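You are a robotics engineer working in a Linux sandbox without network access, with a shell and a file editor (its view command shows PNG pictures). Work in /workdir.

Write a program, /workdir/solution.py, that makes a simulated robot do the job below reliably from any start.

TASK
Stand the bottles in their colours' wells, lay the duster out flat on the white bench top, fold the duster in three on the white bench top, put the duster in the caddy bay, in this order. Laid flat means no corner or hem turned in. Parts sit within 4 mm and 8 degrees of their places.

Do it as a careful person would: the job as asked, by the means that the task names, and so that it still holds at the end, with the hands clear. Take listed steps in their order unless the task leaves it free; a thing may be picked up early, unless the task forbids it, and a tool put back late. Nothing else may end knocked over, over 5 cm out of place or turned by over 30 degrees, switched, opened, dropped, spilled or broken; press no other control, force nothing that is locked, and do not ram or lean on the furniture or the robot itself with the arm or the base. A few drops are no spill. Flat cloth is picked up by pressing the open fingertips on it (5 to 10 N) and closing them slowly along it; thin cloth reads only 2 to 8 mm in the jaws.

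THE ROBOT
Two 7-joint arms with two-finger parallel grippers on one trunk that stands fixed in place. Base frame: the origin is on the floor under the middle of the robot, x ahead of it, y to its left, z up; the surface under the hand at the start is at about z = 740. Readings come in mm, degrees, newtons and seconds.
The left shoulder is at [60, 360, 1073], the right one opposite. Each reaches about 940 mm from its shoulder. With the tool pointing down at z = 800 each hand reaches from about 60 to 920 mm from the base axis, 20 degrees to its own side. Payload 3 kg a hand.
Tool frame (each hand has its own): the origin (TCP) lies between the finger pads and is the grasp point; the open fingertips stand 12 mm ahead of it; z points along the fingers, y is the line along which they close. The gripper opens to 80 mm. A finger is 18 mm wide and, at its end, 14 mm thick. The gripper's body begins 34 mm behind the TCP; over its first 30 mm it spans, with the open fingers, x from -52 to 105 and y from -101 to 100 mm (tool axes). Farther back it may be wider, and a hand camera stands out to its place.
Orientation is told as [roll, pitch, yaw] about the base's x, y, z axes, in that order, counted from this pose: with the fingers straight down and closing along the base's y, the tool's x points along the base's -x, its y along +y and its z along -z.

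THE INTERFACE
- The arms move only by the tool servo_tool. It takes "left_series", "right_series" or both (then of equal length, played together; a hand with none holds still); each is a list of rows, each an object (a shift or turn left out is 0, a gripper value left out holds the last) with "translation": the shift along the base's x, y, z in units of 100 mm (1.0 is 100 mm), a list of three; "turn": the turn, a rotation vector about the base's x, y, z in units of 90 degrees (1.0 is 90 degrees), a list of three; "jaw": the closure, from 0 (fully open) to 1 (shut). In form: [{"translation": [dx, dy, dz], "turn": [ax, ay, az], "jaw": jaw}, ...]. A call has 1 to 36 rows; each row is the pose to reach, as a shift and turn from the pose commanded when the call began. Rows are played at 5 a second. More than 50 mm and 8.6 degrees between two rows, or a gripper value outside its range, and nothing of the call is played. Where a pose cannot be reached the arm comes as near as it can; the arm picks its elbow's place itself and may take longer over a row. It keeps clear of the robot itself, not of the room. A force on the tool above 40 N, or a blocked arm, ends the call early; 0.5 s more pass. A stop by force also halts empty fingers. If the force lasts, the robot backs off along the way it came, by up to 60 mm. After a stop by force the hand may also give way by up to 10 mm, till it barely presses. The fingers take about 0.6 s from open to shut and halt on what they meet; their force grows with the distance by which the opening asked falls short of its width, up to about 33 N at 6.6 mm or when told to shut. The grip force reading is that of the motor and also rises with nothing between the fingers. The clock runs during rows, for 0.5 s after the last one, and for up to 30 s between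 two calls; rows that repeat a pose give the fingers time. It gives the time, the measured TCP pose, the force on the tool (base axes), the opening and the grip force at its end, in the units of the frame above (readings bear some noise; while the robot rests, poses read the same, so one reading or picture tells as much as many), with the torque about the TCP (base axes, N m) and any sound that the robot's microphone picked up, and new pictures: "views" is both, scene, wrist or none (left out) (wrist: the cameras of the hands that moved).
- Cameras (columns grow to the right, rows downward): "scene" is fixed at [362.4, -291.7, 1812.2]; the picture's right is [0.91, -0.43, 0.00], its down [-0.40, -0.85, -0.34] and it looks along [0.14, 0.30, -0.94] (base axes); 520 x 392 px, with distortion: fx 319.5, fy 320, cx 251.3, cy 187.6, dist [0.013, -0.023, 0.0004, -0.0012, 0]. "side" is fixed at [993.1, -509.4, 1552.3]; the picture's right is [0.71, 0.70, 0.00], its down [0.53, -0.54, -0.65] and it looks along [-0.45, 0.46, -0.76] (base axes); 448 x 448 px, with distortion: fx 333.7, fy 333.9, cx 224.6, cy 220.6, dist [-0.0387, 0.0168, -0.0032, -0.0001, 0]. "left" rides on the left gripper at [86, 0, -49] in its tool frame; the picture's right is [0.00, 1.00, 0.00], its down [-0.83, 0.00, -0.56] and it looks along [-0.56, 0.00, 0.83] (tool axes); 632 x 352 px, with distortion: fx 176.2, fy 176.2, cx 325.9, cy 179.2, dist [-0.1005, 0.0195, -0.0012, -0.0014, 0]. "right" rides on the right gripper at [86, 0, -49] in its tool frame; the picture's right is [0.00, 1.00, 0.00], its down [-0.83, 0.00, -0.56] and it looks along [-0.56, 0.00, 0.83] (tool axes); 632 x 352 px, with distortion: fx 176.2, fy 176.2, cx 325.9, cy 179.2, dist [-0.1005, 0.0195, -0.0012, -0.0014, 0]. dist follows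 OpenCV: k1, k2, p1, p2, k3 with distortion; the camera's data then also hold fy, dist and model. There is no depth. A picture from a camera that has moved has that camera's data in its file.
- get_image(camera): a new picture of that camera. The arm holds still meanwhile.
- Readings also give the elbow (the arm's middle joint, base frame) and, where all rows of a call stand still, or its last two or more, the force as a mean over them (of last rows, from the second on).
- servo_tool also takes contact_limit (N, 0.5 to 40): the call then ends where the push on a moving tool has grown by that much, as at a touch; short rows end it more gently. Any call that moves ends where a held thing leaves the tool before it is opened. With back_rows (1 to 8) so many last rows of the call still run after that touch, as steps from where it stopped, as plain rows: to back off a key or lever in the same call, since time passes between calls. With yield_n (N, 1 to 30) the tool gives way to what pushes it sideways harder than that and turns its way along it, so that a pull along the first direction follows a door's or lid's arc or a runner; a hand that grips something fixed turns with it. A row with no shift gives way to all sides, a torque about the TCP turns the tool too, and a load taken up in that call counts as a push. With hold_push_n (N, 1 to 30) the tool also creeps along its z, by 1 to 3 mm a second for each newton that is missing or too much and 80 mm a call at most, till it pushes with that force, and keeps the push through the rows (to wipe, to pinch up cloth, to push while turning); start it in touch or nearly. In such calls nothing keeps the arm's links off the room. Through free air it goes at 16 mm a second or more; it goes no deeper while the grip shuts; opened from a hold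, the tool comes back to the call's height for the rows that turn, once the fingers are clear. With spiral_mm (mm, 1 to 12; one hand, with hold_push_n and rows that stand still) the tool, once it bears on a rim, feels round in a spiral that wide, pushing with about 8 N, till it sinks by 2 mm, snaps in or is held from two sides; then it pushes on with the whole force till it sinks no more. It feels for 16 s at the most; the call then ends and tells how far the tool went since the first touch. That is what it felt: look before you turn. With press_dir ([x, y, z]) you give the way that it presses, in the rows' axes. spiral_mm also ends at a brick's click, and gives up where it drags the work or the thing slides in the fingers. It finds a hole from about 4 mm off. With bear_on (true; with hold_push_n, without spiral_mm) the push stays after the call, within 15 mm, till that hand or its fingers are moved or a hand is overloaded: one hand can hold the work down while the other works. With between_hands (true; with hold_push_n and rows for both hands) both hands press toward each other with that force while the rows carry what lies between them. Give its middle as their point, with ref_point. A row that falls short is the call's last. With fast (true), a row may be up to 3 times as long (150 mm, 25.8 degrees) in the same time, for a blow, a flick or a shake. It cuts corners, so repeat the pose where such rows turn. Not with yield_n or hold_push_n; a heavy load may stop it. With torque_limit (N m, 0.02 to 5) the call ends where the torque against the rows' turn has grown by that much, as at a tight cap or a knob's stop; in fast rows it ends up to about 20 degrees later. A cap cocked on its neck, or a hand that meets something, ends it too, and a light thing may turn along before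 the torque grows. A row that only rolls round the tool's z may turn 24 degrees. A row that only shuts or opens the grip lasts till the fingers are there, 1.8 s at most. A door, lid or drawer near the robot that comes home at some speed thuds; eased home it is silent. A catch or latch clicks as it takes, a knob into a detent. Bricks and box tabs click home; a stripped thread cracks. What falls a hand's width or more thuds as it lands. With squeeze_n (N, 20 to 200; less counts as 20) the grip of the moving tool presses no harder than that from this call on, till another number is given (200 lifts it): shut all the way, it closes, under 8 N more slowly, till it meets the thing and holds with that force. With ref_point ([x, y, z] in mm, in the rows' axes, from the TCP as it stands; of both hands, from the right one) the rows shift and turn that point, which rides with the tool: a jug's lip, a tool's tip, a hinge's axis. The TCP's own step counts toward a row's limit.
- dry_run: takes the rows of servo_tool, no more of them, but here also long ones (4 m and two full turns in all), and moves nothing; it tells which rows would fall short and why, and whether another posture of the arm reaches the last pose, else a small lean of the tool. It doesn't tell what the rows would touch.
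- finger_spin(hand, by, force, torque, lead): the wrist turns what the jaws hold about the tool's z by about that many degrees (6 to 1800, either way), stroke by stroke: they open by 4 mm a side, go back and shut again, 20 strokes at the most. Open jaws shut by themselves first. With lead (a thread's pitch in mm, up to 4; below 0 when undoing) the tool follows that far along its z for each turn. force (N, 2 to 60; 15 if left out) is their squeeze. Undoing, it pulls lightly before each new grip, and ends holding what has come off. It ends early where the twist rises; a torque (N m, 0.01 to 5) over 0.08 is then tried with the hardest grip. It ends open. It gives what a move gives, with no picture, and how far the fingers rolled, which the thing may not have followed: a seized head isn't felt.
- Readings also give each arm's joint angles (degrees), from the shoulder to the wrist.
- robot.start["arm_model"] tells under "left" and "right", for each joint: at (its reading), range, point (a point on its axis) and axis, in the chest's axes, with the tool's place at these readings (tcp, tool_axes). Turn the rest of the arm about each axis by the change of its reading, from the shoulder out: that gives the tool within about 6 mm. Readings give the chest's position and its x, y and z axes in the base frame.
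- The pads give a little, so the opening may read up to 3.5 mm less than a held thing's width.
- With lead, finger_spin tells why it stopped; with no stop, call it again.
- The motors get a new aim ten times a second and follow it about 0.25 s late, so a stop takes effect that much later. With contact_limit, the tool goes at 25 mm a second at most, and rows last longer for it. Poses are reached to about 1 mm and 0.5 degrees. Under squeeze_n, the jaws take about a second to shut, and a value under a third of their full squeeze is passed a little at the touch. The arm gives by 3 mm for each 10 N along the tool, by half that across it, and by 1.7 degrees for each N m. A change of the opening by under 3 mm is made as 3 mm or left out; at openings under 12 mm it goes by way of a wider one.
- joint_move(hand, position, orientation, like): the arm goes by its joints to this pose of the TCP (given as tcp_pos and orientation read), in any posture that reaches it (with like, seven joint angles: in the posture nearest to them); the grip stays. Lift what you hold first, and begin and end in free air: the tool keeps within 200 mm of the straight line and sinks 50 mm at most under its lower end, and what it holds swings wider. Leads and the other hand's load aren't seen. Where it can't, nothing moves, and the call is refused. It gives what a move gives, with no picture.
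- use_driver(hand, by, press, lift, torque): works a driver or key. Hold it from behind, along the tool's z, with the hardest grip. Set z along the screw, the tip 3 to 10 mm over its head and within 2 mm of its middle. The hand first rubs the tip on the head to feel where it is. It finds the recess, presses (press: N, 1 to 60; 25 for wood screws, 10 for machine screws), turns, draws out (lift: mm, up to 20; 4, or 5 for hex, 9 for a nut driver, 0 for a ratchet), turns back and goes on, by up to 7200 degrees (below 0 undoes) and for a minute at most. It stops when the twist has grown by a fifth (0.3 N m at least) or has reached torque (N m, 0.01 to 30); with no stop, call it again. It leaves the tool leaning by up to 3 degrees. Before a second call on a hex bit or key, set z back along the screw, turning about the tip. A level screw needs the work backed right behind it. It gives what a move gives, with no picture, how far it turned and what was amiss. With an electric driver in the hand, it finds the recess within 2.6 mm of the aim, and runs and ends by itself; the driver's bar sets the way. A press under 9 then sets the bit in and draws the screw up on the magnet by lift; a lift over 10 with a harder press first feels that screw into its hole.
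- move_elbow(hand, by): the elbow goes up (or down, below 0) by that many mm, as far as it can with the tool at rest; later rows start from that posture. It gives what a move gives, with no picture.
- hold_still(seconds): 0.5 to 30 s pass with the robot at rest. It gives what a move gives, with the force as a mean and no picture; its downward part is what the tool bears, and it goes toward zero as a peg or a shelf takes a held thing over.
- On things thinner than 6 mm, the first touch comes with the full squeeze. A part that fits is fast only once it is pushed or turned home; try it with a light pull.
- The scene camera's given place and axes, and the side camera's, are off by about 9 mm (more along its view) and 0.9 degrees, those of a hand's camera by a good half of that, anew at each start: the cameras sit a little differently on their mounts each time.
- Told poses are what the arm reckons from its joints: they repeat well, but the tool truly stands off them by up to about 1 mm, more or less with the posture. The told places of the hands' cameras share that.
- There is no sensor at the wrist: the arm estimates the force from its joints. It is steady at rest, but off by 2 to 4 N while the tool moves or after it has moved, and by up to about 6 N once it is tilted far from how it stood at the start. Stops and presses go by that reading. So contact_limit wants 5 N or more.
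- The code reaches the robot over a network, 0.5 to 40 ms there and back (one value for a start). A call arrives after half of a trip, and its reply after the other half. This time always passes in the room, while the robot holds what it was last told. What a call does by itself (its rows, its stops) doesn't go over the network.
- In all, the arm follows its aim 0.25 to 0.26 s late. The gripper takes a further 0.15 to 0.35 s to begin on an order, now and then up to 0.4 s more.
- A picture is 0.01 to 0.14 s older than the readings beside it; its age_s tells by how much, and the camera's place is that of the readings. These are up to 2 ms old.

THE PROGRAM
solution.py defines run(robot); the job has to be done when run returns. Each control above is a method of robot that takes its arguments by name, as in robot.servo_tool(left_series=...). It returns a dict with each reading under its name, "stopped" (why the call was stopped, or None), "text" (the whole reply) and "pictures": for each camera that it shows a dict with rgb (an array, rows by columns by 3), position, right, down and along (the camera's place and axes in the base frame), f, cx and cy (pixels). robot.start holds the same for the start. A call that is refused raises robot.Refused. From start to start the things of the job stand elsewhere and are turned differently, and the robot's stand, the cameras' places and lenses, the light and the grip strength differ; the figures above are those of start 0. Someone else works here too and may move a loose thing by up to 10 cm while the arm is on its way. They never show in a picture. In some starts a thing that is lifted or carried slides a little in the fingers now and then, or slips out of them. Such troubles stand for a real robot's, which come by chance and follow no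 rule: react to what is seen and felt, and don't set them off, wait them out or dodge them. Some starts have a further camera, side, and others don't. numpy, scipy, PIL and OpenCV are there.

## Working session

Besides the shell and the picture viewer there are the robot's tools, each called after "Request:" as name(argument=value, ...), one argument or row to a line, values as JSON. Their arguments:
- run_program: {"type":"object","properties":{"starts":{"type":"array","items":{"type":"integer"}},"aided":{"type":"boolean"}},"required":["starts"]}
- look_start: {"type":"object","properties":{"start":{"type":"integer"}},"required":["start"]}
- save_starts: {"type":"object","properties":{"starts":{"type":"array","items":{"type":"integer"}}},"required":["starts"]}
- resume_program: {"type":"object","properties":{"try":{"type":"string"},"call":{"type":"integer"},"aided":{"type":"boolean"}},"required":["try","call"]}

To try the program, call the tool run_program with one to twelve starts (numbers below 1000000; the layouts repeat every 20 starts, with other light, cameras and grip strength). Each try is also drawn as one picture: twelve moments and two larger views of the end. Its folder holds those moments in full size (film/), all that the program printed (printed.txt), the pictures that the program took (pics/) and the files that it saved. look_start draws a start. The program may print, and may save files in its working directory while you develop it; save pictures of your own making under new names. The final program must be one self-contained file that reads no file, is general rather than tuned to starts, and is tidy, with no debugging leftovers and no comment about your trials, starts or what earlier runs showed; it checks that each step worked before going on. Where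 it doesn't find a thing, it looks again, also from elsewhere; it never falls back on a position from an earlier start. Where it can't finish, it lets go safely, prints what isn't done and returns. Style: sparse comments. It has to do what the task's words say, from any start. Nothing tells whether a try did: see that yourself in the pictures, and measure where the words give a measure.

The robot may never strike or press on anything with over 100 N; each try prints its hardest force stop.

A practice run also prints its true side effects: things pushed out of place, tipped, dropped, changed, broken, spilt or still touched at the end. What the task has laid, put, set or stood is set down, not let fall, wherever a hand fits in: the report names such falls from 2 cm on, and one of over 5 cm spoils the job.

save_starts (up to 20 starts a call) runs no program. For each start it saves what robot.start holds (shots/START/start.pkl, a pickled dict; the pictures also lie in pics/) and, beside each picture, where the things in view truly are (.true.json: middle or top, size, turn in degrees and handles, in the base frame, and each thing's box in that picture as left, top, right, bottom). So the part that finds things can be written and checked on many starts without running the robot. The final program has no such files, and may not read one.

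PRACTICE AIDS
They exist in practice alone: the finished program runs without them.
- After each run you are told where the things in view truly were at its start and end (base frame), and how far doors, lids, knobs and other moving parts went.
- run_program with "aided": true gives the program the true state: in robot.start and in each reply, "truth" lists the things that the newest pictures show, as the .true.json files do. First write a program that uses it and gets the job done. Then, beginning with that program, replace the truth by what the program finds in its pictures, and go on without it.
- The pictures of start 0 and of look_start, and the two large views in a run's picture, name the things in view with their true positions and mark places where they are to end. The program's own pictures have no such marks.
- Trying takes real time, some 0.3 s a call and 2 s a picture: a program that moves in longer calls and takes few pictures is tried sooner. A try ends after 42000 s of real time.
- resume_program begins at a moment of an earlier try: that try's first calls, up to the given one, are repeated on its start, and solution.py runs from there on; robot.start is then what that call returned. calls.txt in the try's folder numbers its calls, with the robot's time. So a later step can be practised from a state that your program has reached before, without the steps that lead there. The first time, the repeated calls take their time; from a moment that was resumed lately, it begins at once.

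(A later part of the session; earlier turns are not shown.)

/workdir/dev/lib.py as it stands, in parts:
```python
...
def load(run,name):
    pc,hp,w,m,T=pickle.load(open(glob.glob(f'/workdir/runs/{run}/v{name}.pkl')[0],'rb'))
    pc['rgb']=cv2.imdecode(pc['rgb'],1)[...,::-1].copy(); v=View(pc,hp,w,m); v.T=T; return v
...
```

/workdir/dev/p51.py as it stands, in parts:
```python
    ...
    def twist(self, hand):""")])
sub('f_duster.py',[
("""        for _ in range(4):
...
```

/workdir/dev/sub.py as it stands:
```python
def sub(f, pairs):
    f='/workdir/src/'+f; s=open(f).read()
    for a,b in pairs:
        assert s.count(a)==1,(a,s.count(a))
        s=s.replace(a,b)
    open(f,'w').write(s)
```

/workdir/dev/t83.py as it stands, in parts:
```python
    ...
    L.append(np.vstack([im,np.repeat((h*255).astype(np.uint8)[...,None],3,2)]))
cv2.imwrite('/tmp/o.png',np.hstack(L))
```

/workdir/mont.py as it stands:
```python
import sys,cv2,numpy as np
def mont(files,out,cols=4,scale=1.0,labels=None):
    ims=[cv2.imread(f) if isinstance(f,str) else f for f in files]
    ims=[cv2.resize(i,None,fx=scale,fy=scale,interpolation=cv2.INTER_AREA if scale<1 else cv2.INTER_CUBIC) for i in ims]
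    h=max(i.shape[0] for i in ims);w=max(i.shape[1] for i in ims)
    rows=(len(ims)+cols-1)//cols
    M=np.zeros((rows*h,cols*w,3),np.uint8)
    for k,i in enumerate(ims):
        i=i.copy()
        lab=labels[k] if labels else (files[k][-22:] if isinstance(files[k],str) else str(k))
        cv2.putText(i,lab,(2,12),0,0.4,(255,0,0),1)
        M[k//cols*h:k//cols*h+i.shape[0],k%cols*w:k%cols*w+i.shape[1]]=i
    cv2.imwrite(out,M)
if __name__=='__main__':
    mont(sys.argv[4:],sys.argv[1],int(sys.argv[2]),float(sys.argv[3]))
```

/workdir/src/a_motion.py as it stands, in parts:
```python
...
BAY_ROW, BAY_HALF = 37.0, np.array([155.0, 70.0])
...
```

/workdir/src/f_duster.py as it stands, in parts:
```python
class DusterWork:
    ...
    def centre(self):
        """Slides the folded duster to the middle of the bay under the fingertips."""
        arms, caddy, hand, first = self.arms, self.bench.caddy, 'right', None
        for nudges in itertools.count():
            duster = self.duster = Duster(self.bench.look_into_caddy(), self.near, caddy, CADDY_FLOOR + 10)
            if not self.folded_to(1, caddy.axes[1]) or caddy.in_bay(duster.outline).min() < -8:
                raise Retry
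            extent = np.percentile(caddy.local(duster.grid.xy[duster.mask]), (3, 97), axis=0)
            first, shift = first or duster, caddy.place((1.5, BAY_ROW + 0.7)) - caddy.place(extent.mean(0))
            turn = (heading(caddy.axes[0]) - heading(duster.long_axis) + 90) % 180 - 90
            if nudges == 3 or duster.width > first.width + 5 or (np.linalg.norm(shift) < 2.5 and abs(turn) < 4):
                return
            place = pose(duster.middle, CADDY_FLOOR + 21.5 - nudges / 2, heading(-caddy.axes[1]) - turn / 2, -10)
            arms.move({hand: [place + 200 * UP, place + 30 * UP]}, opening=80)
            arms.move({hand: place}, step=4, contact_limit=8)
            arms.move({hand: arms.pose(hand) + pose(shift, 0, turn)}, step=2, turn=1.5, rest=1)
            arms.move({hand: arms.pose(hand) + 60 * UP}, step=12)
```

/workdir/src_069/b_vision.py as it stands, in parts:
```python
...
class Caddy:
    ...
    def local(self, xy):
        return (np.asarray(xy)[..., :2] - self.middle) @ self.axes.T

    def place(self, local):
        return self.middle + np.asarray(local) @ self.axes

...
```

```bash
cd /workdir/dev; cat > t85.py <<'EOF'
from lib import *
R=[r for r in pickle.load(open('/tmp/bay.pkl','rb')) if r['L']>260 and r['flap']>48 and np.abs(r['true']).max()<9]; print(len(R),len({r['run'] for r in R}))
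T=np.array([r['true'] for r in R]); runs=np.array([r['run'][-3:] for r in R])
def feats(r):
    p=r[10]; q=lambda k:np.percentile(p,(k,100-k),axis=0)
    return dict(mean=p.mean(0),p1=q(1).mean(0),p3=q(3).mean(0),lo=q(1)[0],hi=q(1)[1],flap=np.full(2,r['flap']),area=np.full(2,len(p)/270))
F=[feats(r) for r in R]
for ax in (0,1):
    for base,extra in (('p3',[]),('p1',[]),('mean',[]),('lo',[]),('hi',[]),('lo',['hi']),('mean',['p1']),('mean',['flap']),('mean',['flap','area']),('mean',['lo','hi']),('mean',['lo','hi','flap'])):
        b=np.array([f[base][ax] for f in F]); X=np.c_[np.ones(len(F)),np.array([[f[k][ax]-(f[base][ax] if k not in('flap','area') else 0) for k in extra] for f in F]).reshape(len(F),-1)]
        y=T[:,ax]-b; e=np.zeros(len(y))
        for u in set(runs): m=runs==u; e[m]=y[m]-X[m]@np.linalg.lstsq(X[~m],y[~m],rcond=None)[0]
        print(ax,base,extra,e.std().round(2),np.abs(e).max().round(1),np.linalg.lstsq(X,y,rcond=None)[0])
print(*[f"{r['run'][:3]}/{r['run'][-3:]} {(f['p1']-r['true'])[0]:.0f}" for r,f in zip(R,F)],sep=', ')
EOF
python t85.py
```

```text
70 42
0 p3 [] 1.95 6.4 [-0.9]
0 p1 [] 1.84 5.7 [-1.64]
0 mean [] 2.72 6.7 [-0.24]
0 lo [] 2.68 8.5 [128.22]
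0 hi [] 3.88 9.7 [-131.51]
0 lo ['hi'] 1.77 4.9 [31.61  0.37]
0 mean ['p1'] 1.87 5.8 [-1.48  0.89]
0 mean ['flap'] 2.8 6.9 [-1.49  0.02]
0 mean ['flap', 'area'] 2.62 7.1 [25.55  0.03 -0.34]
0 mean ['lo', 'hi'] 1.83 5.9 [34.57  0.56  0.28]
0 mean ['lo', 'hi', 'flap'] 1.85 6.4 [29.81  0.56  0.3   0.04]
1 p3 [] 1.58 5.0 [-0.58]
1 p1 [] 1.78 5.1 [-0.94]
1 mean [] 1.36 4.5 [-0.28]
1 lo [] 2.03 5.9 [43.1]
1 hi [] 2.99 8.8 [-44.98]
1 lo ['hi'] 1.68 4.9 [14.62  0.32]
1 mean ['p1'] 1.36 4.4 [-0.11 -0.25]
1 mean ['flap'] 1.36 4.3 [-3.08  0.04]
1 mean ['flap', 'area'] 1.35 4.4 [ 3.9   0.05 -0.09]
1 mean ['lo', 'hi'] 1.38 4.4 [ 4.39 -0.03 -0.13]
1 mean ['lo', 'hi', 'flap'] 1.38 4.3 [ 2.75  0.08 -0.05  0.04]
044/t61 3, 044/t62 5, 044/t62 3, 044/t64 4, 044/t64 4, 044/t65 3, 044/t66 1, 044/t66 0, 044/t66 0, 044/t66 -1, 044/t71 3, 044/t72 5, 044/t77 -1, 044/t77 -1, 044/t77 -0, 044/t79 1, 045/t63 5, 045/t67 3, 045/t67 2, 045/t69 3, 045/t69 3, 045/t70 1, 045/t70 0, 045/t76 3, 045/t76 3, 045/t78 -4, 049/100 5, 049/100 5, 049/101 5, 049/103 2, 049/103 2, 049/104 4, 049/104 3, 049/105 1, 049/106 2, 049/107 2, 049/107 2, 049/109 3, 049/109 3, 049/110 -0, 049/110 1, 050/112 0, 050/113 1, 050/116 3, 050/116 1, 050/117 2, 050/117 0, 050/118 0, 050/118 1, 050/119 3, 050/119 4, 050/122 1, 050/125 1, 050/125 1, 050/128 3, 050/128 3, 050/131 0, 072/240 1, 072/241 -1, 072/241 -2, 072/242 -1, 072/242 -1, 072/243 3, 072/244 -0, 072/248 2, 072/248 2, 072/251 1, 072/251 0, 072/253 -0, 072/253 0
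```

```bash
cd /workdir/dev; python - <<'EOF'
from sub import sub
sub('f_duster.py',[
('''            extent = np.percentile(caddy.local(duster.grid.xy[duster.mask]), (3, 97), axis=0)
            first, shift = first or duster, caddy.place((1.5, BAY_ROW + 0.7)) - caddy.place(extent.mean(0))
''','''            x, y = caddy.local(duster.grid.xy[duster.mask]).T
            middle = caddy.place((np.percentile(x, (1, 99)).mean(), y.mean()))
            first, shift = first or duster, caddy.place((0.7, BAY_ROW + 0.3)) - middle
'''),
('nudges == 3 or','nudges == 4 or'),('np.linalg.norm(shift) < 2.5','np.linalg.norm(shift) < 1.6'),
])
EOF
cd ..; ./build.sh debug run_all
```

```text
1784 solution.py
```

Request:
run_program(
  starts=[245,246,247,249,250,252,254,255,256,257,258,259],
  aided=true,
)

```text
start 245: the program ran to its end; ended at 546 s after 227 calls; force stops 0; side effects: none; picture: runs/075_start245/film.png
truly, at the start (base frame, mm): glass cleaner bottle middle [846.0, 174.0, 818.0], turned 12.0 degrees; bath cleaner bottle middle [736.0, 193.0, 818.0], turned -5.0 degrees; wood polish bottle middle [820.0, 306.0, 818.0], turned 50.0 degrees; air freshener bottle middle [554.0, 375.0, 818.0], turned 136.0 degrees; duster middle [498.0, 157.0, 755.0], its own corners [[524.0, 152.0, 742.0], [591.0, 76.0, 742.0], [441.0, 40.0, 742.0], [390.0, 212.0, 748.0]], 46% lying open; white bench top top [745.0, -50.0, 740.0], turned -90.0 degrees; caddy bay top [575.0, -313.0, 744.0], turned -90.0 degrees; caddy middle [575.0, -350.0, 767.0], turned -90.0 degrees; caddy leaflet middle [982.0, -138.0, 873.0], turned -84.0 degrees
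truly, at the end (base frame, mm): glass cleaner bottle middle [691.0, -425.0, 822.0], turned 12.0 degrees; bath cleaner bottle middle [615.0, -423.0, 822.0], turned -9.0 degrees; wood polish bottle middle [537.0, -423.0, 822.0], turned 46.0 degrees; air freshener bottle middle [460.0, -423.0, 822.0], turned 135.0 degrees; duster middle [573.0, -315.0, 753.0], its own corners [[442.0, -333.0, 754.0], [449.0, -261.0, 764.0], [712.0, -281.0, 759.0], [687.0, -334.0, 767.0]], 36% lying open; white bench top top [745.0, -50.0, 740.0], turned -90.0 degrees; caddy bay top [575.0, -313.0, 744.0], turned -90.0 degrees; caddy middle [575.0, -350.0, 767.0], turned -90.0 degrees
seated 112 [544.  52.]; L114 207x200 o=0.48/0.46 c3 k203 b0 z50; FLIP DRAG L129 263x220 o=0.71/0.69 c3 k259 b1 z38; FLIP <78> L143 280x225 o=0.90/0.89 c4 k244 b0 z24; SAME <0> L156 275x246 o=0.99/0.98 c4 k0 b0 z20; SMOOTH L172 273x249 o=1.01/1.0 c4 k0 b0 z12; FOLD <-1> L185 282x170 o=0.69/0.66 c4 k264 b0 z25; flap 61 FOLD <0> L196 292x87 o=0.36/0.34 c4 k327 b0 z36; flap 61 STOW L200 292x87 o=0.36/0.34 c4 k300 b0 z36; diff 0.036 BAY [ 3. -3.] [-2. -6.] 274x95 a175 0.35; flap 70 BAY [3. 0.] [-2. -2.] 272x95 a178 0.36; flap 73 real 836

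start 246: the program ran to its end; ended at 494 s after 207 calls; force stops 0; side effects: none; picture: runs/075_start246/film.png
truly, at the start (base frame, mm): glass cleaner bottle middle [374.0, 302.0, 818.0], turned -76.0 degrees; bath cleaner bottle middle [570.0, 158.0, 818.0], turned -136.0 degrees; wood polish bottle middle [755.0, 327.0, 818.0], turned -61.0 degrees; air freshener bottle middle [490.0, 305.0, 818.0], turned -178.0 degrees; duster middle [395.0, 160.0, 757.0], its own corners [[416.0, 168.0, 742.0], [485.0, 80.0, 742.0], [358.0, 66.0, 743.0], [295.0, 215.0, 748.0]], 43% lying open; white bench top top [645.0, -50.0, 740.0], turned -90.0 degrees; caddy bay top [475.0, -313.0, 744.0], turned -90.0 degrees; caddy leaflet middle [871.0, 15.0, 873.0], turned -84.0 degrees; caddy middle [475.0, -350.0, 767.0], turned -90.0 degrees
truly, at the end (base frame, mm): glass cleaner bottle middle [590.0, -424.0, 822.0], turned -76.0 degrees; bath cleaner bottle middle [513.0, -424.0, 822.0], turned -136.0 degrees; wood polish bottle middle [436.0, -424.0, 822.0], turned -61.0 degrees; air freshener bottle middle [358.0, -425.0, 822.0], turned -178.0 degrees; duster middle [469.0, -313.0, 753.0], its own corners [[343.0, -333.0, 764.0], [352.0, -261.0, 750.0], [607.0, -284.0, 759.0], [593.0, -326.0, 753.0]], 34% lying open; white bench top top [645.0, -50.0, 740.0], turned -90.0 degrees; caddy bay top [475.0, -312.0, 744.0], turned -90.0 degrees; caddy middle [475.0, -350.0, 767.0], turned -90.0 degrees
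seated 87 [480.  52.]; L89 205x176 o=0.44/0.43 c3 k246 b0 z55; FLIP DRAG L105 266x221 o=0.71/0.69 c4 k224 b0 z39; FLIP <80> L118 278x222 o=0.88/0.86 c4 k265 b0 z29; SAME <1> L132 273x247 o=1.00/1.0 c4 k0 b0 z15; SMOOTH L150 272x249 o=1.01/1.0 c4 k0 b0 z9; FOLD <-0> L164 279x173 o=0.71/0.7 c4 k265 b0 z25; flap 58 FOLD <2> L175 288x95 o=0.37/0.37 c4 k265 b0 z24; flap 73 STOW L179 289x95 o=0.37/0.37 c4 k258 b0 z24; diff 0.068 BAY [-2. 12.] [-7.  9.] 264x101 a5 0.35; flap 68 BAY [0. 2.] [-5. -0.] 265x101 a179 0.34; flap 68 real 771

start 247: the program ran to its end; ended at 504 s after 212 calls; force stops 0; side effects: none; picture: runs/075_start247/film.png
truly, at the start (base frame, mm): glass cleaner bottle middle [438.0, 410.0, 818.0], turned -13.0 degrees; bath cleaner bottle middle [643.0, 189.0, 818.0], turned -6.0 degrees; wood polish bottle middle [559.0, 279.0, 818.0], turned 169.0 degrees; air freshener bottle middle [523.0, 370.0, 818.0], turned 148.0 degrees; duster middle [409.0, 160.0, 755.0], its own corners [[436.0, 164.0, 742.0], [506.0, 81.0, 742.0], [346.0, 51.0, 742.0], [302.0, 247.0, 742.0]], 49% lying open; white bench top top [645.0, 0.0, 740.0], turned -90.0 degrees; caddy bay top [475.0, -263.0, 744.0], turned -90.0 degrees; caddy middle [475.0, -300.0, 767.0], turned -90.0 degrees; caddy leaflet middle [847.0, 65.0, 873.0], turned -102.0 degrees
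truly, at the end (base frame, mm): glass cleaner bottle middle [590.0, -375.0, 822.0], turned -12.0 degrees; bath cleaner bottle middle [513.0, -373.0, 822.0], turned -7.0 degrees; wood polish bottle middle [436.0, -374.0, 822.0], turned 171.0 degrees; air freshener bottle middle [359.0, -374.0, 822.0], turned 149.0 degrees; duster middle [472.0, -263.0, 752.0], its own corners [[609.0, -233.0, 764.0], [604.0, -286.0, 757.0], [339.0, -289.0, 757.0], [357.0, -211.0, 758.0]], 36% lying open; white bench top top [645.0, 0.0, 740.0], turned -90.0 degrees; caddy bay top [475.0, -263.0, 744.0], turned -90.0 degrees; caddy middle [475.0, -300.0, 767.0], turned -90.0 degrees
seated 111 [480. 100.]; L113 218x207 o=0.50/0.49 c3 k122 b2 z46; FLIP <-80> L128 274x226 o=0.91/0.91 c4 k259 b0 z21; SAME <-1> L141 272x243 o=0.98/0.97 c4 k0 b1 z20; SMOOTH L157 275x250 o=1.01/1.0 c4 k0 b0 z13; FOLD <3> L170 278x175 o=0.70/0.69 c4 k262 b0 z19; flap 58 FOLD <3> L181 292x89 o=0.37/0.36 c5 k418 b2 z35; flap 63 STOW L185 292x89 o=0.37/0.36 c5 k411 b2 z35; diff 0.064 BAY [-7. 11.] [-9.  9.] 273x100 a0 0.36; flap 63 BAY [0. 3.] [-3. -0.] 274x100 a179 0.36; flap 62 real 747

start 249: the program ran to its end; ended at 1147 s after 449 calls; force stops 0; side effects: none; picture: runs/075_start249/film.png
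truly, at the start (base frame, mm): glass cleaner bottle middle [586.0, -53.0, 818.0], turned -8.0 degrees; bath cleaner bottle middle [655.0, 85.0, 818.0], turned -100.0 degrees; wood polish bottle middle [423.0, 304.0, 818.0], turned 22.0 degrees; air freshener bottle middle [597.0, 226.0, 818.0], turned -107.0 degrees; duster middle [386.0, 21.0, 756.0], its own corners [[416.0, 23.0, 745.0], [482.0, -56.0, 742.0], [348.0, -88.0, 742.0], [286.0, 74.0, 748.0]], 45% lying open; white bench top top [645.0, -150.0, 740.0], turned -90.0 degrees; caddy bay top [475.0, -413.0, 744.0], turned -90.0 degrees; caddy middle [475.0, -450.0, 767.0], turned -90.0 degrees; caddy leaflet middle [846.0, -229.0, 873.0], turned -90.0 degrees
truly, at the end (base frame, mm): glass cleaner bottle middle [591.0, -524.0, 822.0], turned -8.0 degrees; bath cleaner bottle middle [514.0, -524.0, 822.0], turned -100.0 degrees; wood polish bottle middle [437.0, -523.0, 822.0], turned 22.0 degrees; air freshener bottle middle [359.0, -524.0, 822.0], turned -107.0 degrees; duster middle [475.0, -414.0, 753.0], its own corners [[343.0, -445.0, 759.0], [354.0, -371.0, 767.0], [613.0, -384.0, 768.0], [599.0, -431.0, 760.0]], 33% lying open; white bench top top [645.0, -150.0, 740.0], turned -90.0 degrees; caddy bay top [475.0, -413.0, 744.0], turned -90.0 degrees; caddy middle [475.0, -450.0, 767.0], turned -90.0 degrees
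seated 76 [480.   0.]; L78 219x189 o=0.47/0.45 c3 k204 b0 z50; FLIP <-76> L94 275x225 o=0.90/0.9 c4 k260 b0 z29; SAME <-1> L107 274x247 o=1.00/0.98 c4 k0 b0 z18; SMOOTH L125 275x249 o=1.01/1.0 c4 k0 b0 z11; FOLD <3> L140 278x174 o=0.71/0.7 c4 k262 b0 z24; flap 63 FOLD <3> L151 281x88 o=0.36/0.36 c4 k293 b0 z28; flap 74 STOW L155 281x88 o=0.36/0.36 c4 k260 b0 z28; diff 0.043 BAY [-17.  -0.] [-20.   1.] 261x94 a180 0.34; !centre@173 L174 281x98 o=0.38/0.34 c4 k263 b0 z29; STOW L178 281x98 o=0.38/0.34 c4 k260 b0 z29; !stow@178 L179 282x98 o=0.38/0.34 c4 k263 b0 z29; STOW L183 281x99 o=0.38/0.34 c4 k262 b0 z29; !stow@183 L184 281x99 o=0.38/0.34 c4 k260 b0 z29; STOW L188 281x98 o=0.38/0.34 c4 k262 b0 z29; !stow@188 L189 282x98 o=0.38/0.34 c4 k261 b0 z29; !advance@189 L190 281x99 o=0.39/0.34 c4 k263 b0 z29; FLIP DRAG DRAG DRAG HANG L204 220x93 o=0.26/0.26 c4 k269 b1 z53; FLIP <11> !carry@210 L216 221x92 o=0.26/0.26 c4 k232 b1 z48; FLIP <9> L230 270x136 o=0.44/0.42 c4 k159 b1 z45; SAME <-27> L245 272x146 o=0.48/0.46 c3 k237 b0 z35; FLIP DRAG SLIP@251 !carry@251 L254 270x144 o=0.48/0.46 c3 k229 b0 z34; FLIP DRAG L264 274x149 o=0.50/0.49 c4 k237 b0 z37; FLIP <21> L278 283x121 o=0.32/0.3 c4 k441 b2 z37; SAME DRAG !carry@284 L287 280x119 o=0.32/0.31 c4 k388 b2 z38; SAME DRAG L298 268x160 o=0.44/0.43 c4 k224 b1 z29; FLIP <-3> L312 271x150 o=0.42/0.41 c4 k495 b1 z35; FLIP DRAG L323 267x151 o=0.43/0.42 c4 k486 b0 z34; FLIP FLIP <31> L338 271x222 o=0.73/0.7 c4 k202 b0 z29; FLIP <-77> L353 269x248 o=0.94/0.91 c4 k78 b0 z19; TURN SAME <-88> L368 271x243 o=0.98/0.95 c4 k0 b0 z14; SMOOTH L386 273x247 o=0.99/0.99 c4 k0 b0 z15; FOLD <1> L399 279x169 o=0.67/0.65 c4 k266 b0 z24; flap 62 FOLD <0> L410 289x88 o=0.36/0.33 c4 k240 b0 z39; flap 69 STOW L414 288x88 o=0.36/0.33 c4 k228 b0 z39; diff 0.070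 BAY [-4. 21.] [-9. 24.] 273x89 a6 0.32; flap 49 BAY [3. 4.] [-0.  3.] 275x91 a4 0.33; flap 60 BAY [3. 2.] [-0. -0.] 276x90 a2 0.33; flap 59 real 1940

start 250: the program ran to its end; ended at 511 s after 202 calls; force stops 0; side effects: none; picture: runs/075_start250/film.png
truly, at the start (base frame, mm): glass cleaner bottle middle [549.0, 233.0, 818.0], turned -3.0 degrees; bath cleaner bottle middle [698.0, -36.0, 818.0], turned 138.0 degrees; wood polish bottle middle [590.0, 145.0, 818.0], turned -68.0 degrees; air freshener bottle middle [676.0, 134.0, 818.0], turned -109.0 degrees; duster middle [468.0, 105.0, 755.0], its own corners [[498.0, 113.0, 742.0], [571.0, 31.0, 742.0], [429.0, -8.0, 742.0], [361.0, 152.0, 747.0]], 46% lying open; white bench top top [695.0, -150.0, 740.0], turned -90.0 degrees; caddy bay top [525.0, -413.0, 744.0], turned -90.0 degrees; caddy middle [525.0, -450.0, 767.0], turned -90.0 degrees; caddy leaflet middle [924.0, -96.0, 873.0], turned -95.0 degrees
truly, at the end (base frame, mm): glass cleaner bottle middle [640.0, -524.0, 822.0], turned -3.0 degrees; bath cleaner bottle middle [563.0, -523.0, 822.0], turned 138.0 degrees; wood polish bottle middle [487.0, -522.0, 822.0], turned -68.0 degrees; air freshener bottle middle [408.0, -523.0, 822.0], turned -108.0 degrees; duster middle [525.0, -412.0, 752.0], its own corners [[663.0, -379.0, 763.0], [656.0, -440.0, 753.0], [394.0, -432.0, 759.0], [403.0, -370.0, 757.0]], 36% lying open; white bench top top [695.0, -150.0, 740.0], turned -90.0 degrees; caddy bay top [525.0, -413.0, 744.0], turned -90.0 degrees; caddy middle [525.0, -450.0, 767.0], turned -90.0 degrees
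seated 88 [492.   0.]; L90 218x196 o=0.48/0.46 c3 k271 b1 z47; FLIP <-74> L106 272x225 o=0.89/0.88 c4 k258 b0 z29; SAME <-1> L119 272x245 o=0.98/0.98 c4 k0 b1 z17; SMOOTH L138 273x248 o=1.00/1.0 c4 k0 b0 z11; FOLD <3> L152 278x172 o=0.70/0.7 c4 k272 b0 z22; flap 61 FOLD <3> L163 283x90 o=0.37/0.37 c4 k428 b0 z24; flap 66 STOW L167 283x89 o=0.37/0.37 c4 k461 b0 z24; diff 0.042 BAY [-9. 17.] [-10.  15.] 273x91 a6 0.35; flap 72 BAY [2. 1.] [ 1. -0.] 274x91 a0 0.36; flap 72 BAY [2. 0.] [ 1. -0.] 274x91 a0 0.36; flap 72 real 788

start 252: the program ran to its end; ended at 456 s after 180 calls; force stops 0; side effects: none; picture: runs/075_start252/film.png
truly, at the start (base frame, mm): glass cleaner bottle middle [539.0, 233.0, 818.0], turned 73.0 degrees; bath cleaner bottle middle [606.0, 44.0, 818.0], turned 46.0 degrees; wood polish bottle middle [375.0, 305.0, 818.0], turned 122.0 degrees; air freshener bottle middle [736.0, 241.0, 818.0], turned -145.0 degrees; duster middle [506.0, -7.0, 756.0], its own corners [[508.0, 12.0, 742.0], [612.0, -66.0, 745.0], [427.0, -116.0, 742.0], [422.0, 40.0, 751.0]], 44% lying open; white bench top top [695.0, -150.0, 740.0], turned -90.0 degrees; caddy bay top [525.0, -413.0, 744.0], turned -90.0 degrees; caddy middle [525.0, -450.0, 767.0], turned -90.0 degrees; caddy leaflet middle [911.0, -226.0, 873.0], turned -88.0 degrees
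truly, at the end (base frame, mm): glass cleaner bottle middle [639.0, -524.0, 822.0], turned 74.0 degrees; bath cleaner bottle middle [562.0, -524.0, 822.0], turned 45.0 degrees; wood polish bottle middle [486.0, -523.0, 822.0], turned 119.0 degrees; air freshener bottle middle [408.0, -524.0, 822.0], turned -145.0 degrees; duster middle [524.0, -412.0, 751.0], its own corners [[660.0, -383.0, 764.0], [657.0, -433.0, 762.0], [393.0, -440.0, 757.0], [394.0, -370.0, 754.0]], 34% lying open; white bench top top [695.0, -150.0, 740.0], turned -90.0 degrees; caddy bay top [525.0, -413.0, 744.0], turned -90.0 degrees; caddy middle [525.0, -450.0, 767.0], turned -90.0 degrees
seated 76 [492.   0.]; L78 209x183 o=0.45/0.44 c3 k193 b1 z52; FLIP <-76> L93 273x223 o=0.89/0.87 c4 k263 b0 z30; SAME <-0> L107 272x245 o=0.99/1.0 c4 k0 b0 z18; SMOOTH L125 271x249 o=1.01/1.0 c4 k0 b0 z11; FOLD <-0> L139 278x167 o=0.68/0.67 c4 k271 b0 z23; flap 64 FOLD <0> L150 285x83 o=0.34/0.33 c4 k331 b0 z31; flap 65 STOW L154 286x83 o=0.34/0.33 c4 k322 b0 z31; diff 0.050 BAY [-9. 14.] [-11.  12.] 272x92 a4 0.35; flap 69 BAY [2. 1.] [-0. -0.] 270x92 a180 0.34; flap 68 real 733

start 254: the program ran to its end; ended at 770 s after 328 calls; force stops 0; side effects: none; picture: runs/075_start254/film.png
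truly, at the start (base frame, mm): glass cleaner bottle middle [567.0, 467.0, 818.0], turned 15.0 degrees; bath cleaner bottle middle [678.0, 294.0, 818.0], turned 91.0 degrees; wood polish bottle middle [825.0, 348.0, 818.0], turned 26.0 degrees; air freshener bottle middle [443.0, 402.0, 818.0], turned 13.0 degrees; duster middle [450.0, 167.0, 757.0], its own corners [[473.0, 179.0, 743.0], [548.0, 95.0, 742.0], [421.0, 68.0, 745.0], [361.0, 220.0, 748.0]], 41% lying open; white bench top top [695.0, 0.0, 740.0], turned -90.0 degrees; caddy bay top [525.0, -263.0, 744.0], turned -90.0 degrees; caddy middle [525.0, -300.0, 767.0], turned -90.0 degrees
truly, at the end (base frame, mm): glass cleaner bottle middle [641.0, -374.0, 822.0], turned 10.0 degrees; bath cleaner bottle middle [563.0, -374.0, 822.0], turned -137.0 degrees; wood polish bottle middle [486.0, -374.0, 822.0], turned 27.0 degrees; air freshener bottle middle [409.0, -374.0, 822.0], turned 9.0 degrees; duster middle [526.0, -264.0, 752.0], its own corners [[389.0, -279.0, 759.0], [400.0, -220.0, 771.0], [662.0, -230.0, 757.0], [643.0, -286.0, 766.0]], 34% lying open; white bench top top [695.0, 0.0, 740.0], turned -90.0 degrees; caddy bay top [525.0, -263.0, 744.0], turned -90.0 degrees; caddy middle [525.0, -301.0, 767.0], turned -90.0 degrees
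SLIP@27 !shift@27 SLIP@69 !shift@69 SLIP@170 !shift@170 seated 197 [496. 100.]; L199 211x177 o=0.43/0.41 c3 k207 b0 z54; FLIP DRAG L213 248x228 o=0.59/0.59 c3 k141 b0 z51; FLIP <-1> L227 253x230 o=0.82/0.8 c4 k227 b0 z21; SAME <7> L240 267x248 o=0.99/0.97 c4 k0 b0 z12; TURN SAME <-91> L256 270x247 o=0.99/0.98 c4 k0 b0 z12; SMOOTH L273 272x249 o=1.01/1.0 c4 k0 b0 z12; FOLD <0> L287 280x176 o=0.70/0.68 c4 k263 b0 z20; flap 59 FOLD <1> L298 291x89 o=0.36/0.35 c4 k264 b0 z35; flap 68 STOW L302 290x88 o=0.36/0.35 c4 k263 b0 z35; diff 0.040 BAY [-15.  13.] [-15.  12.] 273x90 a1 0.35; flap 72 BAY [ 1. -1.] [0. 0.] 275x89 a179 0.34; flap 73 real 1065

start 255: the program ran to its end; ended at 1352 s after 528 calls; force stops 0; side effects: none; picture: runs/075_start255/film.png
truly, at the start (base frame, mm): glass cleaner bottle middle [630.0, 417.0, 818.0], turned -8.0 degrees; bath cleaner bottle middle [709.0, 202.0, 818.0], turned 172.0 degrees; wood polish bottle middle [492.0, 295.0, 818.0], turned -65.0 degrees; air freshener bottle middle [401.0, 354.0, 818.0], turned -165.0 degrees; duster middle [420.0, 162.0, 755.0], its own corners [[451.0, 169.0, 742.0], [526.0, 97.0, 742.0], [404.0, 49.0, 743.0], [309.0, 189.0, 748.0]], 46% lying open; white bench top top [645.0, -50.0, 740.0], turned -90.0 degrees; caddy bay top [475.0, -313.0, 744.0], turned -90.0 degrees; caddy middle [475.0, -350.0, 767.0], turned -90.0 degrees; caddy leaflet middle [837.0, -136.0, 873.0], turned -100.0 degrees
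truly, at the end (base frame, mm): glass cleaner bottle middle [591.0, -424.0, 822.0], turned -9.0 degrees; bath cleaner bottle middle [514.0, -423.0, 822.0], turned 171.0 degrees; wood polish bottle middle [436.0, -424.0, 822.0], turned -63.0 degrees; air freshener bottle middle [360.0, -424.0, 822.0], turned -171.0 degrees; duster middle [476.0, -314.0, 753.0], its own corners [[345.0, -278.0, 771.0], [357.0, -337.0, 761.0], [613.0, -340.0, 758.0], [601.0, -282.0, 778.0]], 34% lying open; white bench top top [645.0, -50.0, 740.0], turned -90.0 degrees; caddy bay top [475.0, -313.0, 744.0], turned -90.0 degrees; caddy middle [475.0, -350.0, 767.0], turned -90.0 degrees
SLIP@26 !shift@26 seated 126 [480.  52.]; L128 211x190 o=0.47/0.46 c3 k233 b0 z51; FLIP <-68> L144 276x225 o=0.90/0.89 c4 k258 b0 z28; SAME <-2> L158 275x245 o=0.99/0.99 c4 k0 b0 z18; SMOOTH L174 275x249 o=1.00/1.0 c4 k0 b0 z12; FOLD <3> L187 279x173 o=0.69/0.69 c4 k257 b0 z19; flap 60 FOLD <3> L198 281x86 o=0.35/0.34 c4 k480 b0 z41; flap 8 !advance@198 L199 280x86 o=0.34/0.34 c4 k467 b0 z41; FLIP <6> L213 281x118 o=0.39/0.38 c4 k314 b0 z34; FLIP <-6> L227 284x113 o=0.39/0.38 c4 k500 b1 z31; FLIP DRAG L238 276x118 o=0.39/0.38 c4 k481 b1 z31; FLIP FLIP <-31> L252 274x133 o=0.40/0.38 c4 k297 b1 z41; FLIP DRAG !carry@259 L263 272x137 o=0.40/0.39 c4 k285 b1 z39; HANG L276 315x134 o=0.45/0.42 c4 k138 b0 z35; FLIP <28> L289 275x210 o=0.84/0.82 c4 k261 b0 z26; SAME <-2> L302 273x241 o=0.95/0.94 c4 k59 b0 z15; SMOOTH L319 279x243 o=0.95/0.95 c4 k0 b0 z10; SMOOTH L334 274x246 o=0.99/0.99 c4 k0 b0 z10; FOLD <-4> L349 278x169 o=0.68/0.67 c4 k263 b0 z25; flap 63 FOLD <-6> L361 289x87 o=0.35/0.35 c4 k522 b0 z40; flap 59 STOW L365 289x86 o=0.35/0.35 c4 k527 b0 z40; diff 0.102 BAY [-112.   27.] [-103.   22.] 176x122 a115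 0.22; !centre@382 L384 183x132 o=0.28/0.22 c5 k275 b1 z83; !advance@384 L385 183x133 o=0.28/0.22 c5 k329 b1 z83; FLIP FLIP DRAG DRAG DRAG HANG L397 220x182 o=0.48/0.45 c3 k350 b1 z37; FLIP DRAG L409 231x184 o=0.54/0.52 c4 k224 b0 z30; FLIP <4> L423 251x227 o=0.80/0.8 c4 k231 b0 z23; SAME <-16> L436 264x246 o=0.98/0.96 c4 k0 b0 z13; TURN SAME <-91> L451 271x244 o=0.98/0.97 c4 k0 b0 z14; SMOOTH L467 274x248 o=0.99/0.99 c4 k0 b0 z8; FOLD <-2> L480 281x167 o=0.67/0.66 c4 k262 b0 z30; flap 65 FOLD <-4> L491 292x86 o=0.35/0.34 c4 k493 b2 z39; flap 58 STOW L495 292x86 o=0.35/0.34 c4 k475 b2 z39; diff 0.086 BAY [ -9. -16.] [-11. -17.] 276x89 a174 0.34; flap 74 BAY [ 0. -2.] [-1. -4.] 273x92 a177 0.34; flap 75 BAY [1. 0.] [ 1. -2.] 272x90 a179 0.34; flap 74 real 2357

start 256: the program ran to its end; ended at 597 s after 255 calls; force stops 0; side effects: none; picture: runs/075_start256/film.png
truly, at the start (base frame, mm): glass cleaner bottle middle [380.0, 334.0, 818.0], turned -148.0 degrees; bath cleaner bottle middle [619.0, 225.0, 818.0], turned 110.0 degrees; wood polish bottle middle [470.0, 312.0, 818.0], turned -44.0 degrees; air freshener bottle middle [874.0, 231.0, 818.0], turned 177.0 degrees; duster middle [454.0, 60.0, 755.0], its own corners [[477.0, 62.0, 742.0], [545.0, -25.0, 742.0], [403.0, -46.0, 755.0], [353.0, 121.0, 748.0]], 45% lying open; white bench top top [695.0, -100.0, 740.0], turned -90.0 degrees; caddy bay top [525.0, -363.0, 744.0], turned -90.0 degrees; caddy middle [525.0, -400.0, 767.0], turned -90.0 degrees
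truly, at the end (base frame, mm): glass cleaner bottle middle [641.0, -474.0, 822.0], turned -146.0 degrees; bath cleaner bottle middle [563.0, -473.0, 822.0], turned 110.0 degrees; wood polish bottle middle [487.0, -475.0, 822.0], turned -44.0 degrees; air freshener bottle middle [408.0, -474.0, 822.0], turned 178.0 degrees; duster middle [523.0, -362.0, 752.0], its own corners [[662.0, -352.0, 772.0], [657.0, -373.0, 760.0], [399.0, -377.0, 763.0], [410.0, -316.0, 754.0]], 36% lying open; white bench top top [695.0, -100.0, 740.0], turned -90.0 degrees; caddy bay top [525.0, -363.0, 744.0], turned -90.0 degrees; caddy middle [525.0, -400.0, 767.0], turned -90.0 degrees
SLIP@65 !shift@65 SLIP@106 !shift@106 seated 133 [492.   0.]; L135 207x202 o=0.48/0.45 c3 k232 b1 z48; FLIP <-80> SLIP@143 !carry@143 L151 207x202 o=0.47/0.45 c3 k230 b0 z47; FLIP <-77> L167 272x224 o=0.87/0.85 c4 k249 b1 z20; SAME <-4> L180 271x246 o=0.99/0.97 c4 k0 b0 z18; SMOOTH L198 273x249 o=1.01/1.0 c4 k0 b0 z13; FOLD <4> L212 279x172 o=0.68/0.67 c4 k259 b0 z19; flap 65 FOLD <3> L223 289x95 o=0.36/0.35 c4 k395 b1 z28; flap 64 STOW L227 289x95 o=0.36/0.35 c4 k412 b1 z28; diff 0.089 BAY [-2. 15.] [-5. 13.] 276x95 a5 0.34; flap 58 BAY [1. 3.] [-2.  0.] 277x101 a2 0.36; flap 58 real 891

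start 257: the program ran to its end; ended at 773 s after 322 calls; force stops 0; side effects: none; picture: runs/075_start257/film.png
truly, at the start (base frame, mm): glass cleaner bottle middle [484.0, 456.0, 818.0], turned -68.0 degrees; bath cleaner bottle middle [737.0, 263.0, 818.0], turned 115.0 degrees; wood polish bottle middle [624.0, 287.0, 818.0], turned 175.0 degrees; air freshener bottle middle [715.0, 359.0, 818.0], turned -178.0 degrees; duster middle [522.0, 130.0, 756.0], its own corners [[556.0, 141.0, 742.0], [620.0, 51.0, 742.0], [473.0, 20.0, 763.0], [423.0, 191.0, 742.0]], 45% lying open; white bench top top [695.0, -50.0, 740.0], turned -90.0 degrees; caddy bay top [525.0, -313.0, 744.0], turned -90.0 degrees; caddy middle [525.0, -350.0, 767.0], turned -90.0 degrees; caddy leaflet middle [849.0, -167.0, 873.0], turned -97.0 degrees
truly, at the end (base frame, mm): glass cleaner bottle middle [642.0, -424.0, 822.0], turned -63.0 degrees; bath cleaner bottle middle [564.0, -423.0, 822.0], turned 117.0 degrees; wood polish bottle middle [487.0, -424.0, 822.0], turned 171.0 degrees; air freshener bottle middle [410.0, -424.0, 822.0], turned -175.0 degrees; duster middle [524.0, -310.0, 754.0], its own corners [[646.0, -280.0, 746.0], [629.0, -309.0, 769.0], [399.0, -333.0, 751.0], [402.0, -289.0, 757.0]], 33% lying open; white bench top top [695.0, -50.0, 740.0], turned -90.0 degrees; caddy bay top [525.0, -313.0, 744.0], turned -90.0 degrees; caddy middle [525.0, -350.0, 767.0], turned -90.0 degrees
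seated 113 [492.  52.]; L115 212x196 o=0.47/0.45 c3 k242 b1 z49; FLIP DRAG L130 246x218 o=0.62/0.6 c3 k100 b0 z41; FLIP <-8> L144 255x228 o=0.81/0.79 c4 k293 b1 z23; SAME SAME SAME <10> L164 266x250 o=0.97/0.96 c4 k71 b0 z20; TURN SAME <79> L177 270x246 o=0.96/0.96 c4 k107 b0 z19; SMOOTH L195 275x245 o=0.92/0.91 c5 k60 b0 z14; FLIP FLIP <4> L210 271x239 o=0.88/0.86 c4 k209 b1 z20; FLIP <-4> L224 269x249 o=0.98/0.97 c4 k32 b0 z20; SMOOTH L242 274x250 o=1.00/0.99 c4 k0 b0 z15; FOLD <-1> L256 276x163 o=0.66/0.66 c4 k262 b0 z32; flap 71 FOLD <-3> L269 282x89 o=0.36/0.36 c4 k524 b0 z34; flap 56 STOW L273 283x88 o=0.36/0.36 c4 k523 b0 z34; diff 0.060 BAY [-11.   9.] [-15.   7.] 265x89 a3 0.32; flap 62 BAY [3. 2.] [-1.  2.] 266x89 a178 0.33; flap 62 BAY [3. 2.] [-2.  2.] 265x89 a178 0.33; flap 62 BAY [3. 2.] [-1.  2.] 265x90 a178 0.33; flap 62 BAY [3. 2.] [-1.  2.] 266x89 a178 0.33; flap 63 real 1255

start 258: the program ran to its end; ended at 838 s after 321 calls; force stops 0; side effects: none; picture: runs/075_start258/film.png
truly, at the start (base frame, mm): glass cleaner bottle middle [457.0, 200.0, 818.0], turned -142.0 degrees; bath cleaner bottle middle [670.0, 401.0, 818.0], turned -149.0 degrees; wood polish bottle middle [527.0, 292.0, 818.0], turned 136.0 degrees; air freshener bottle middle [653.0, 237.0, 818.0], turned 63.0 degrees; duster middle [353.0, 86.0, 753.0], its own corners [[397.0, 83.0, 743.0], [440.0, -5.0, 742.0], [279.0, -34.0, 742.0], [263.0, 164.0, 742.0]], 52% lying open; white bench top top [595.0, -100.0, 740.0], turned -90.0 degrees; caddy bay top [425.0, -363.0, 744.0], turned -90.0 degrees; caddy leaflet middle [747.0, -106.0, 873.0], turned -104.0 degrees; caddy middle [425.0, -400.0, 767.0], turned -90.0 degrees
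truly, at the end (base frame, mm): glass cleaner bottle middle [541.0, -473.0, 822.0], turned -141.0 degrees; bath cleaner bottle middle [463.0, -474.0, 822.0], turned -151.0 degrees; wood polish bottle middle [386.0, -475.0, 822.0], turned 135.0 degrees; air freshener bottle middle [309.0, -474.0, 822.0], turned 63.0 degrees; duster middle [426.0, -363.0, 752.0], its own corners [[561.0, -396.0, 757.0], [554.0, -342.0, 766.0], [297.0, -328.0, 772.0], [310.0, -371.0, 766.0]], 34% lying open; white bench top top [595.0, -100.0, 740.0], turned -90.0 degrees; caddy bay top [425.0, -363.0, 744.0], turned -90.0 degrees; caddy middle [425.0, -400.0, 767.0], turned -90.0 degrees
seated 102 [428.   8.]; L104 222x211 o=0.53/0.52 c4 k223 b0 z47; FLIP <-79> L119 274x226 o=0.90/0.88 c4 k259 b1 z29; SAME <-1> L133 273x247 o=0.99/0.97 c4 k0 b1 z21; SMOOTH L149 282x248 o=0.97/0.96 c4 k0 b0 z12; SMOOTH L166 277x249 o=0.97/0.96 c4 k0 b0 z12; SMOOTH L181 273x250 o=1.00/0.99 c4 k0 b0 z12; SAME SAME <4> SLIP@188 !carry@188 L193 271x245 o=0.97/0.96 c4 k0 b0 z11; SMOOTH L211 274x249 o=1.01/1.0 c4 k0 b0 z12; FLIP <6> L225 278x225 o=0.92/0.91 c4 k247 b0 z24; SAME <-1> L240 274x245 o=0.98/0.97 c4 k0 b0 z13; SMOOTH L257 276x249 o=1.01/1.0 c4 k0 b0 z8; FOLD <-7> L271 277x162 o=0.66/0.66 c4 k261 b0 z26; flap 73 FOLD <-7> L282 293x82 o=0.33/0.32 c4 k409 b0 z33; flap 61 STOW L286 293x81 o=0.33/0.32 c4 k421 b1 z33; diff 0.122 BAY [-8. -9.] [-10.  -8.] 270x92 a174 0.33; flap 58 BAY [ 2. -1.] [-0. -0.] 270x90 a178 0.34; flap 58 BAY [1. 0.] [1. 1.] 270x89 a178 0.34; flap 58 real 1331

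start 259: the program ran to its end; ended at 456 s after 181 calls; force stops 0; side effects: none; picture: runs/075_start259/film.png
truly, at the start (base frame, mm): glass cleaner bottle middle [584.0, 275.0, 818.0], turned -162.0 degrees; bath cleaner bottle middle [512.0, 158.0, 818.0], turned -90.0 degrees; wood polish bottle middle [609.0, 151.0, 818.0], turned -92.0 degrees; air freshener bottle middle [386.0, 244.0, 818.0], turned -123.0 degrees; duster middle [388.0, 73.0, 756.0], its own corners [[420.0, 82.0, 742.0], [492.0, 2.0, 742.0], [363.0, -29.0, 750.0], [285.0, 121.0, 745.0]], 45% lying open; white bench top top [645.0, -100.0, 740.0], turned -90.0 degrees; caddy bay top [475.0, -363.0, 744.0], turned -90.0 degrees; caddy leaflet middle [794.0, -153.0, 873.0], turned -78.0 degrees; caddy middle [475.0, -400.0, 767.0], turned -90.0 degrees
truly, at the end (base frame, mm): glass cleaner bottle middle [591.0, -473.0, 822.0], turned -161.0 degrees; bath cleaner bottle middle [512.0, -474.0, 822.0], turned -89.0 degrees; wood polish bottle middle [436.0, -473.0, 822.0], turned -93.0 degrees; air freshener bottle middle [359.0, -475.0, 822.0], turned -121.0 degrees; duster middle [475.0, -362.0, 752.0], its own corners [[609.0, -343.0, 765.0], [603.0, -389.0, 763.0], [340.0, -379.0, 755.0], [355.0, -317.0, 756.0]], 35% lying open; white bench top top [645.0, -100.0, 740.0], turned -90.0 degrees; caddy bay top [475.0, -363.0, 744.0], turned -90.0 degrees; caddy middle [475.0, -400.0, 767.0], turned -90.0 degrees
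seated 75 [452.  40.]; L77 222x183 o=0.48/0.45 c3 k204 b0 z50; FLIP <-74> L92 271x225 o=0.89/0.87 c4 k257 b1 z28; SAME <-4> L105 272x247 o=0.99/0.97 c4 k0 b0 z18; SMOOTH L123 275x249 o=1.00/0.99 c4 k0 b0 z13; FOLD <4> L137 277x164 o=0.66/0.66 c4 k256 b0 z27; flap 65 FOLD <4> L149 286x92 o=0.37/0.36 c4 k519 b0 z25; flap 57 STOW L153 285x91 o=0.37/0.36 c4 k511 b0 z25; diff 0.059 BAY [-5.  4.] [-5.  4.] 271x95 a3 0.35; flap 60 BAY [1. 1.] [0. 2.] 270x94 a180 0.35; flap 60 real 713
```

```bash
cd /workdir/dev; cat > t86.py <<'EOF'
from lib import *
L=[]
for a in sys.argv[1:]:
    run,n=a.split(':'); v=load(run,n); im=v.picture['rgb'][...,::-1]
    im=cv2.resize(im[10:270,200:440],None,fx=1.65,fy=1.65,interpolation=cv2.INTER_CUBIC); im=np.clip(im*1.35,0,255).astype(np.uint8); cv2.putText(im,a[-8:],(2,14),0,0.5,(255,0,0),1); L.append(im)
while len(L)%5: L.append(L[0]*0)
cv2.imwrite('/tmp/o.png',np.vstack([np.hstack(L[i:i+5]) for i in range(0,len(L),5)]))
EOF
ls ../runs/075_start{246,257,245,256}/v*r.pkl | awk -F/ '{a[$3]=$4} END{for(k in a) print k,a[k]}'; python t86.py 075_start249:173r 075_start255:198r 075_start255:365r 075_start255:382r 075_start246:205r 075_start257:320r 075_start245:225r 075_start256:253r; grep -A24 "^ *#366 " ../runs/075_start255/log.txt | cut -c1-170
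```

```text
075_start245 v225r.pkl
075_start246 v205r.pkl
075_start256 v253r.pkl
075_start257 v320r.pkl
    #366 t=898.7 r18 [444.9 -76.7 828.6][-6.  0.  0.] F[ 0. -1. -0.] w=49.9 q3=11   
    pinch[{right:[445.1 -77.  759.   -6.5   0.    0. ]}]
      #367 t=900.5 r6 [445.3 -76.7 766.9][-7.  0.  0.] F[ 0.  0. -1.] w=49.9 q3=7   
      #368 t=902.3 r6 [445.5 -76.5 757.9][-7. -0.  1.] F[-1. -2.  7.] w=49.7 q3=7   
      #369 t=903.6 r1 [446.2 -75.7 760.4][-6. -0.  0.] F[-2.  0. 14.] w=5.8 q3=7   
      #370 t=904.5 r2 [444.9 -77.3 766.4][-7.  0.  0.] F[ 0.  0. -1.] w=4.3 q3=7   
    #371 t=912.3 r36 [ 508.8  -85.6 1070.4][-37.  -0.   0.] F[-0.  0. -1.] w=4.3 q3=10   
    #372 t=920.0 r36 [ 594.3 -306.6 1069. ][-90.   0.  -0.] F[-1. -0. -1.] w=4.3 q3=-2   
    #373 t=927.4 r34 [ 369.6 -307.2  773.2][-90.   0.  -0.] F[ 0.  0. -1.] w=4.3 q3=0   
    #374 t=928.5 r1 [ 369.5 -307.2  773.1][-90.   0.  -0.] F[ 0.  0. -1.] w=40.3 q3=1   
    #375 t=930.0 r5 [ 369.6 -306.9  832.7][-90.   0.  -0.] F[ 0.  0. -1.] w=40.3 q3=-0   
    #376 t=931.1 r1 [ 369.5 -306.9  832.7][-90.   0.  -0.] F[-0.  0. -1.] w=2.4 q3=-0   
    #377 t=937.6 r29 [ 360.1 -279.2  768.8][-90.  -0.   0.] F[0. 1. 4.] w=2.4 q3=0  stopped in row 29 (right hand): the force on the tool changed by as much as was asked;
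    #378 t=938.3 r1 [ 360.1 -279.2  768.7][-90.  -0.   0.] F[-0.  1.  4.] w=2.4 q3=0   
    #379 t=939.8 r5 [ 360.  -279.1  826.7][-90.  -0.   0.] F[-0.  1. -1.] w=2.4 q3=-9   
    centre[]
      #380 t=941.2 r4 [ 359.6 -279.4  990.6][-90.  -0.   0.] F[-0. -0. -1.] w=2.4 q3=-8   
      #381 t=944.7 r15 [ 455.3 -239.7  990.5][ 0. 10.  0.] F[-0. -1. -1.] w=79.7 q3=-31   
         TRUE duster [372.0, -290.0, 771.0]  [[441.0, -305.0, 757.0], [406.0, -276.0, 768.0], [393.0, -223.0, 752.0], [369.0, -288.0, 796.0]] 0.22 823.0
      #382 t=946.7 r7 [ 614.2 -339.6  989.2][ 0. 30.  0.] F[-0. -1. -2.] w=79.7 q3=-38   
      follow[[V381r,V382r]]
        fit_well[[V381r,V382r],red,[ 513.4 -423.2]] -> [ 513.1 -423.4]
        fit_well[[V381r,V382r],yellow,[ 436.1 -423.1]] -> [ 436.2 -423.2]
        fit_well[[V381r,V382r],green,[ 358.9 -423.1]] -> [ 359.1 -422.9]
        fit_well[[V381r,V382r],blue,[ 590.6 -423.3]] -> [ 590.3 -423.4]
```

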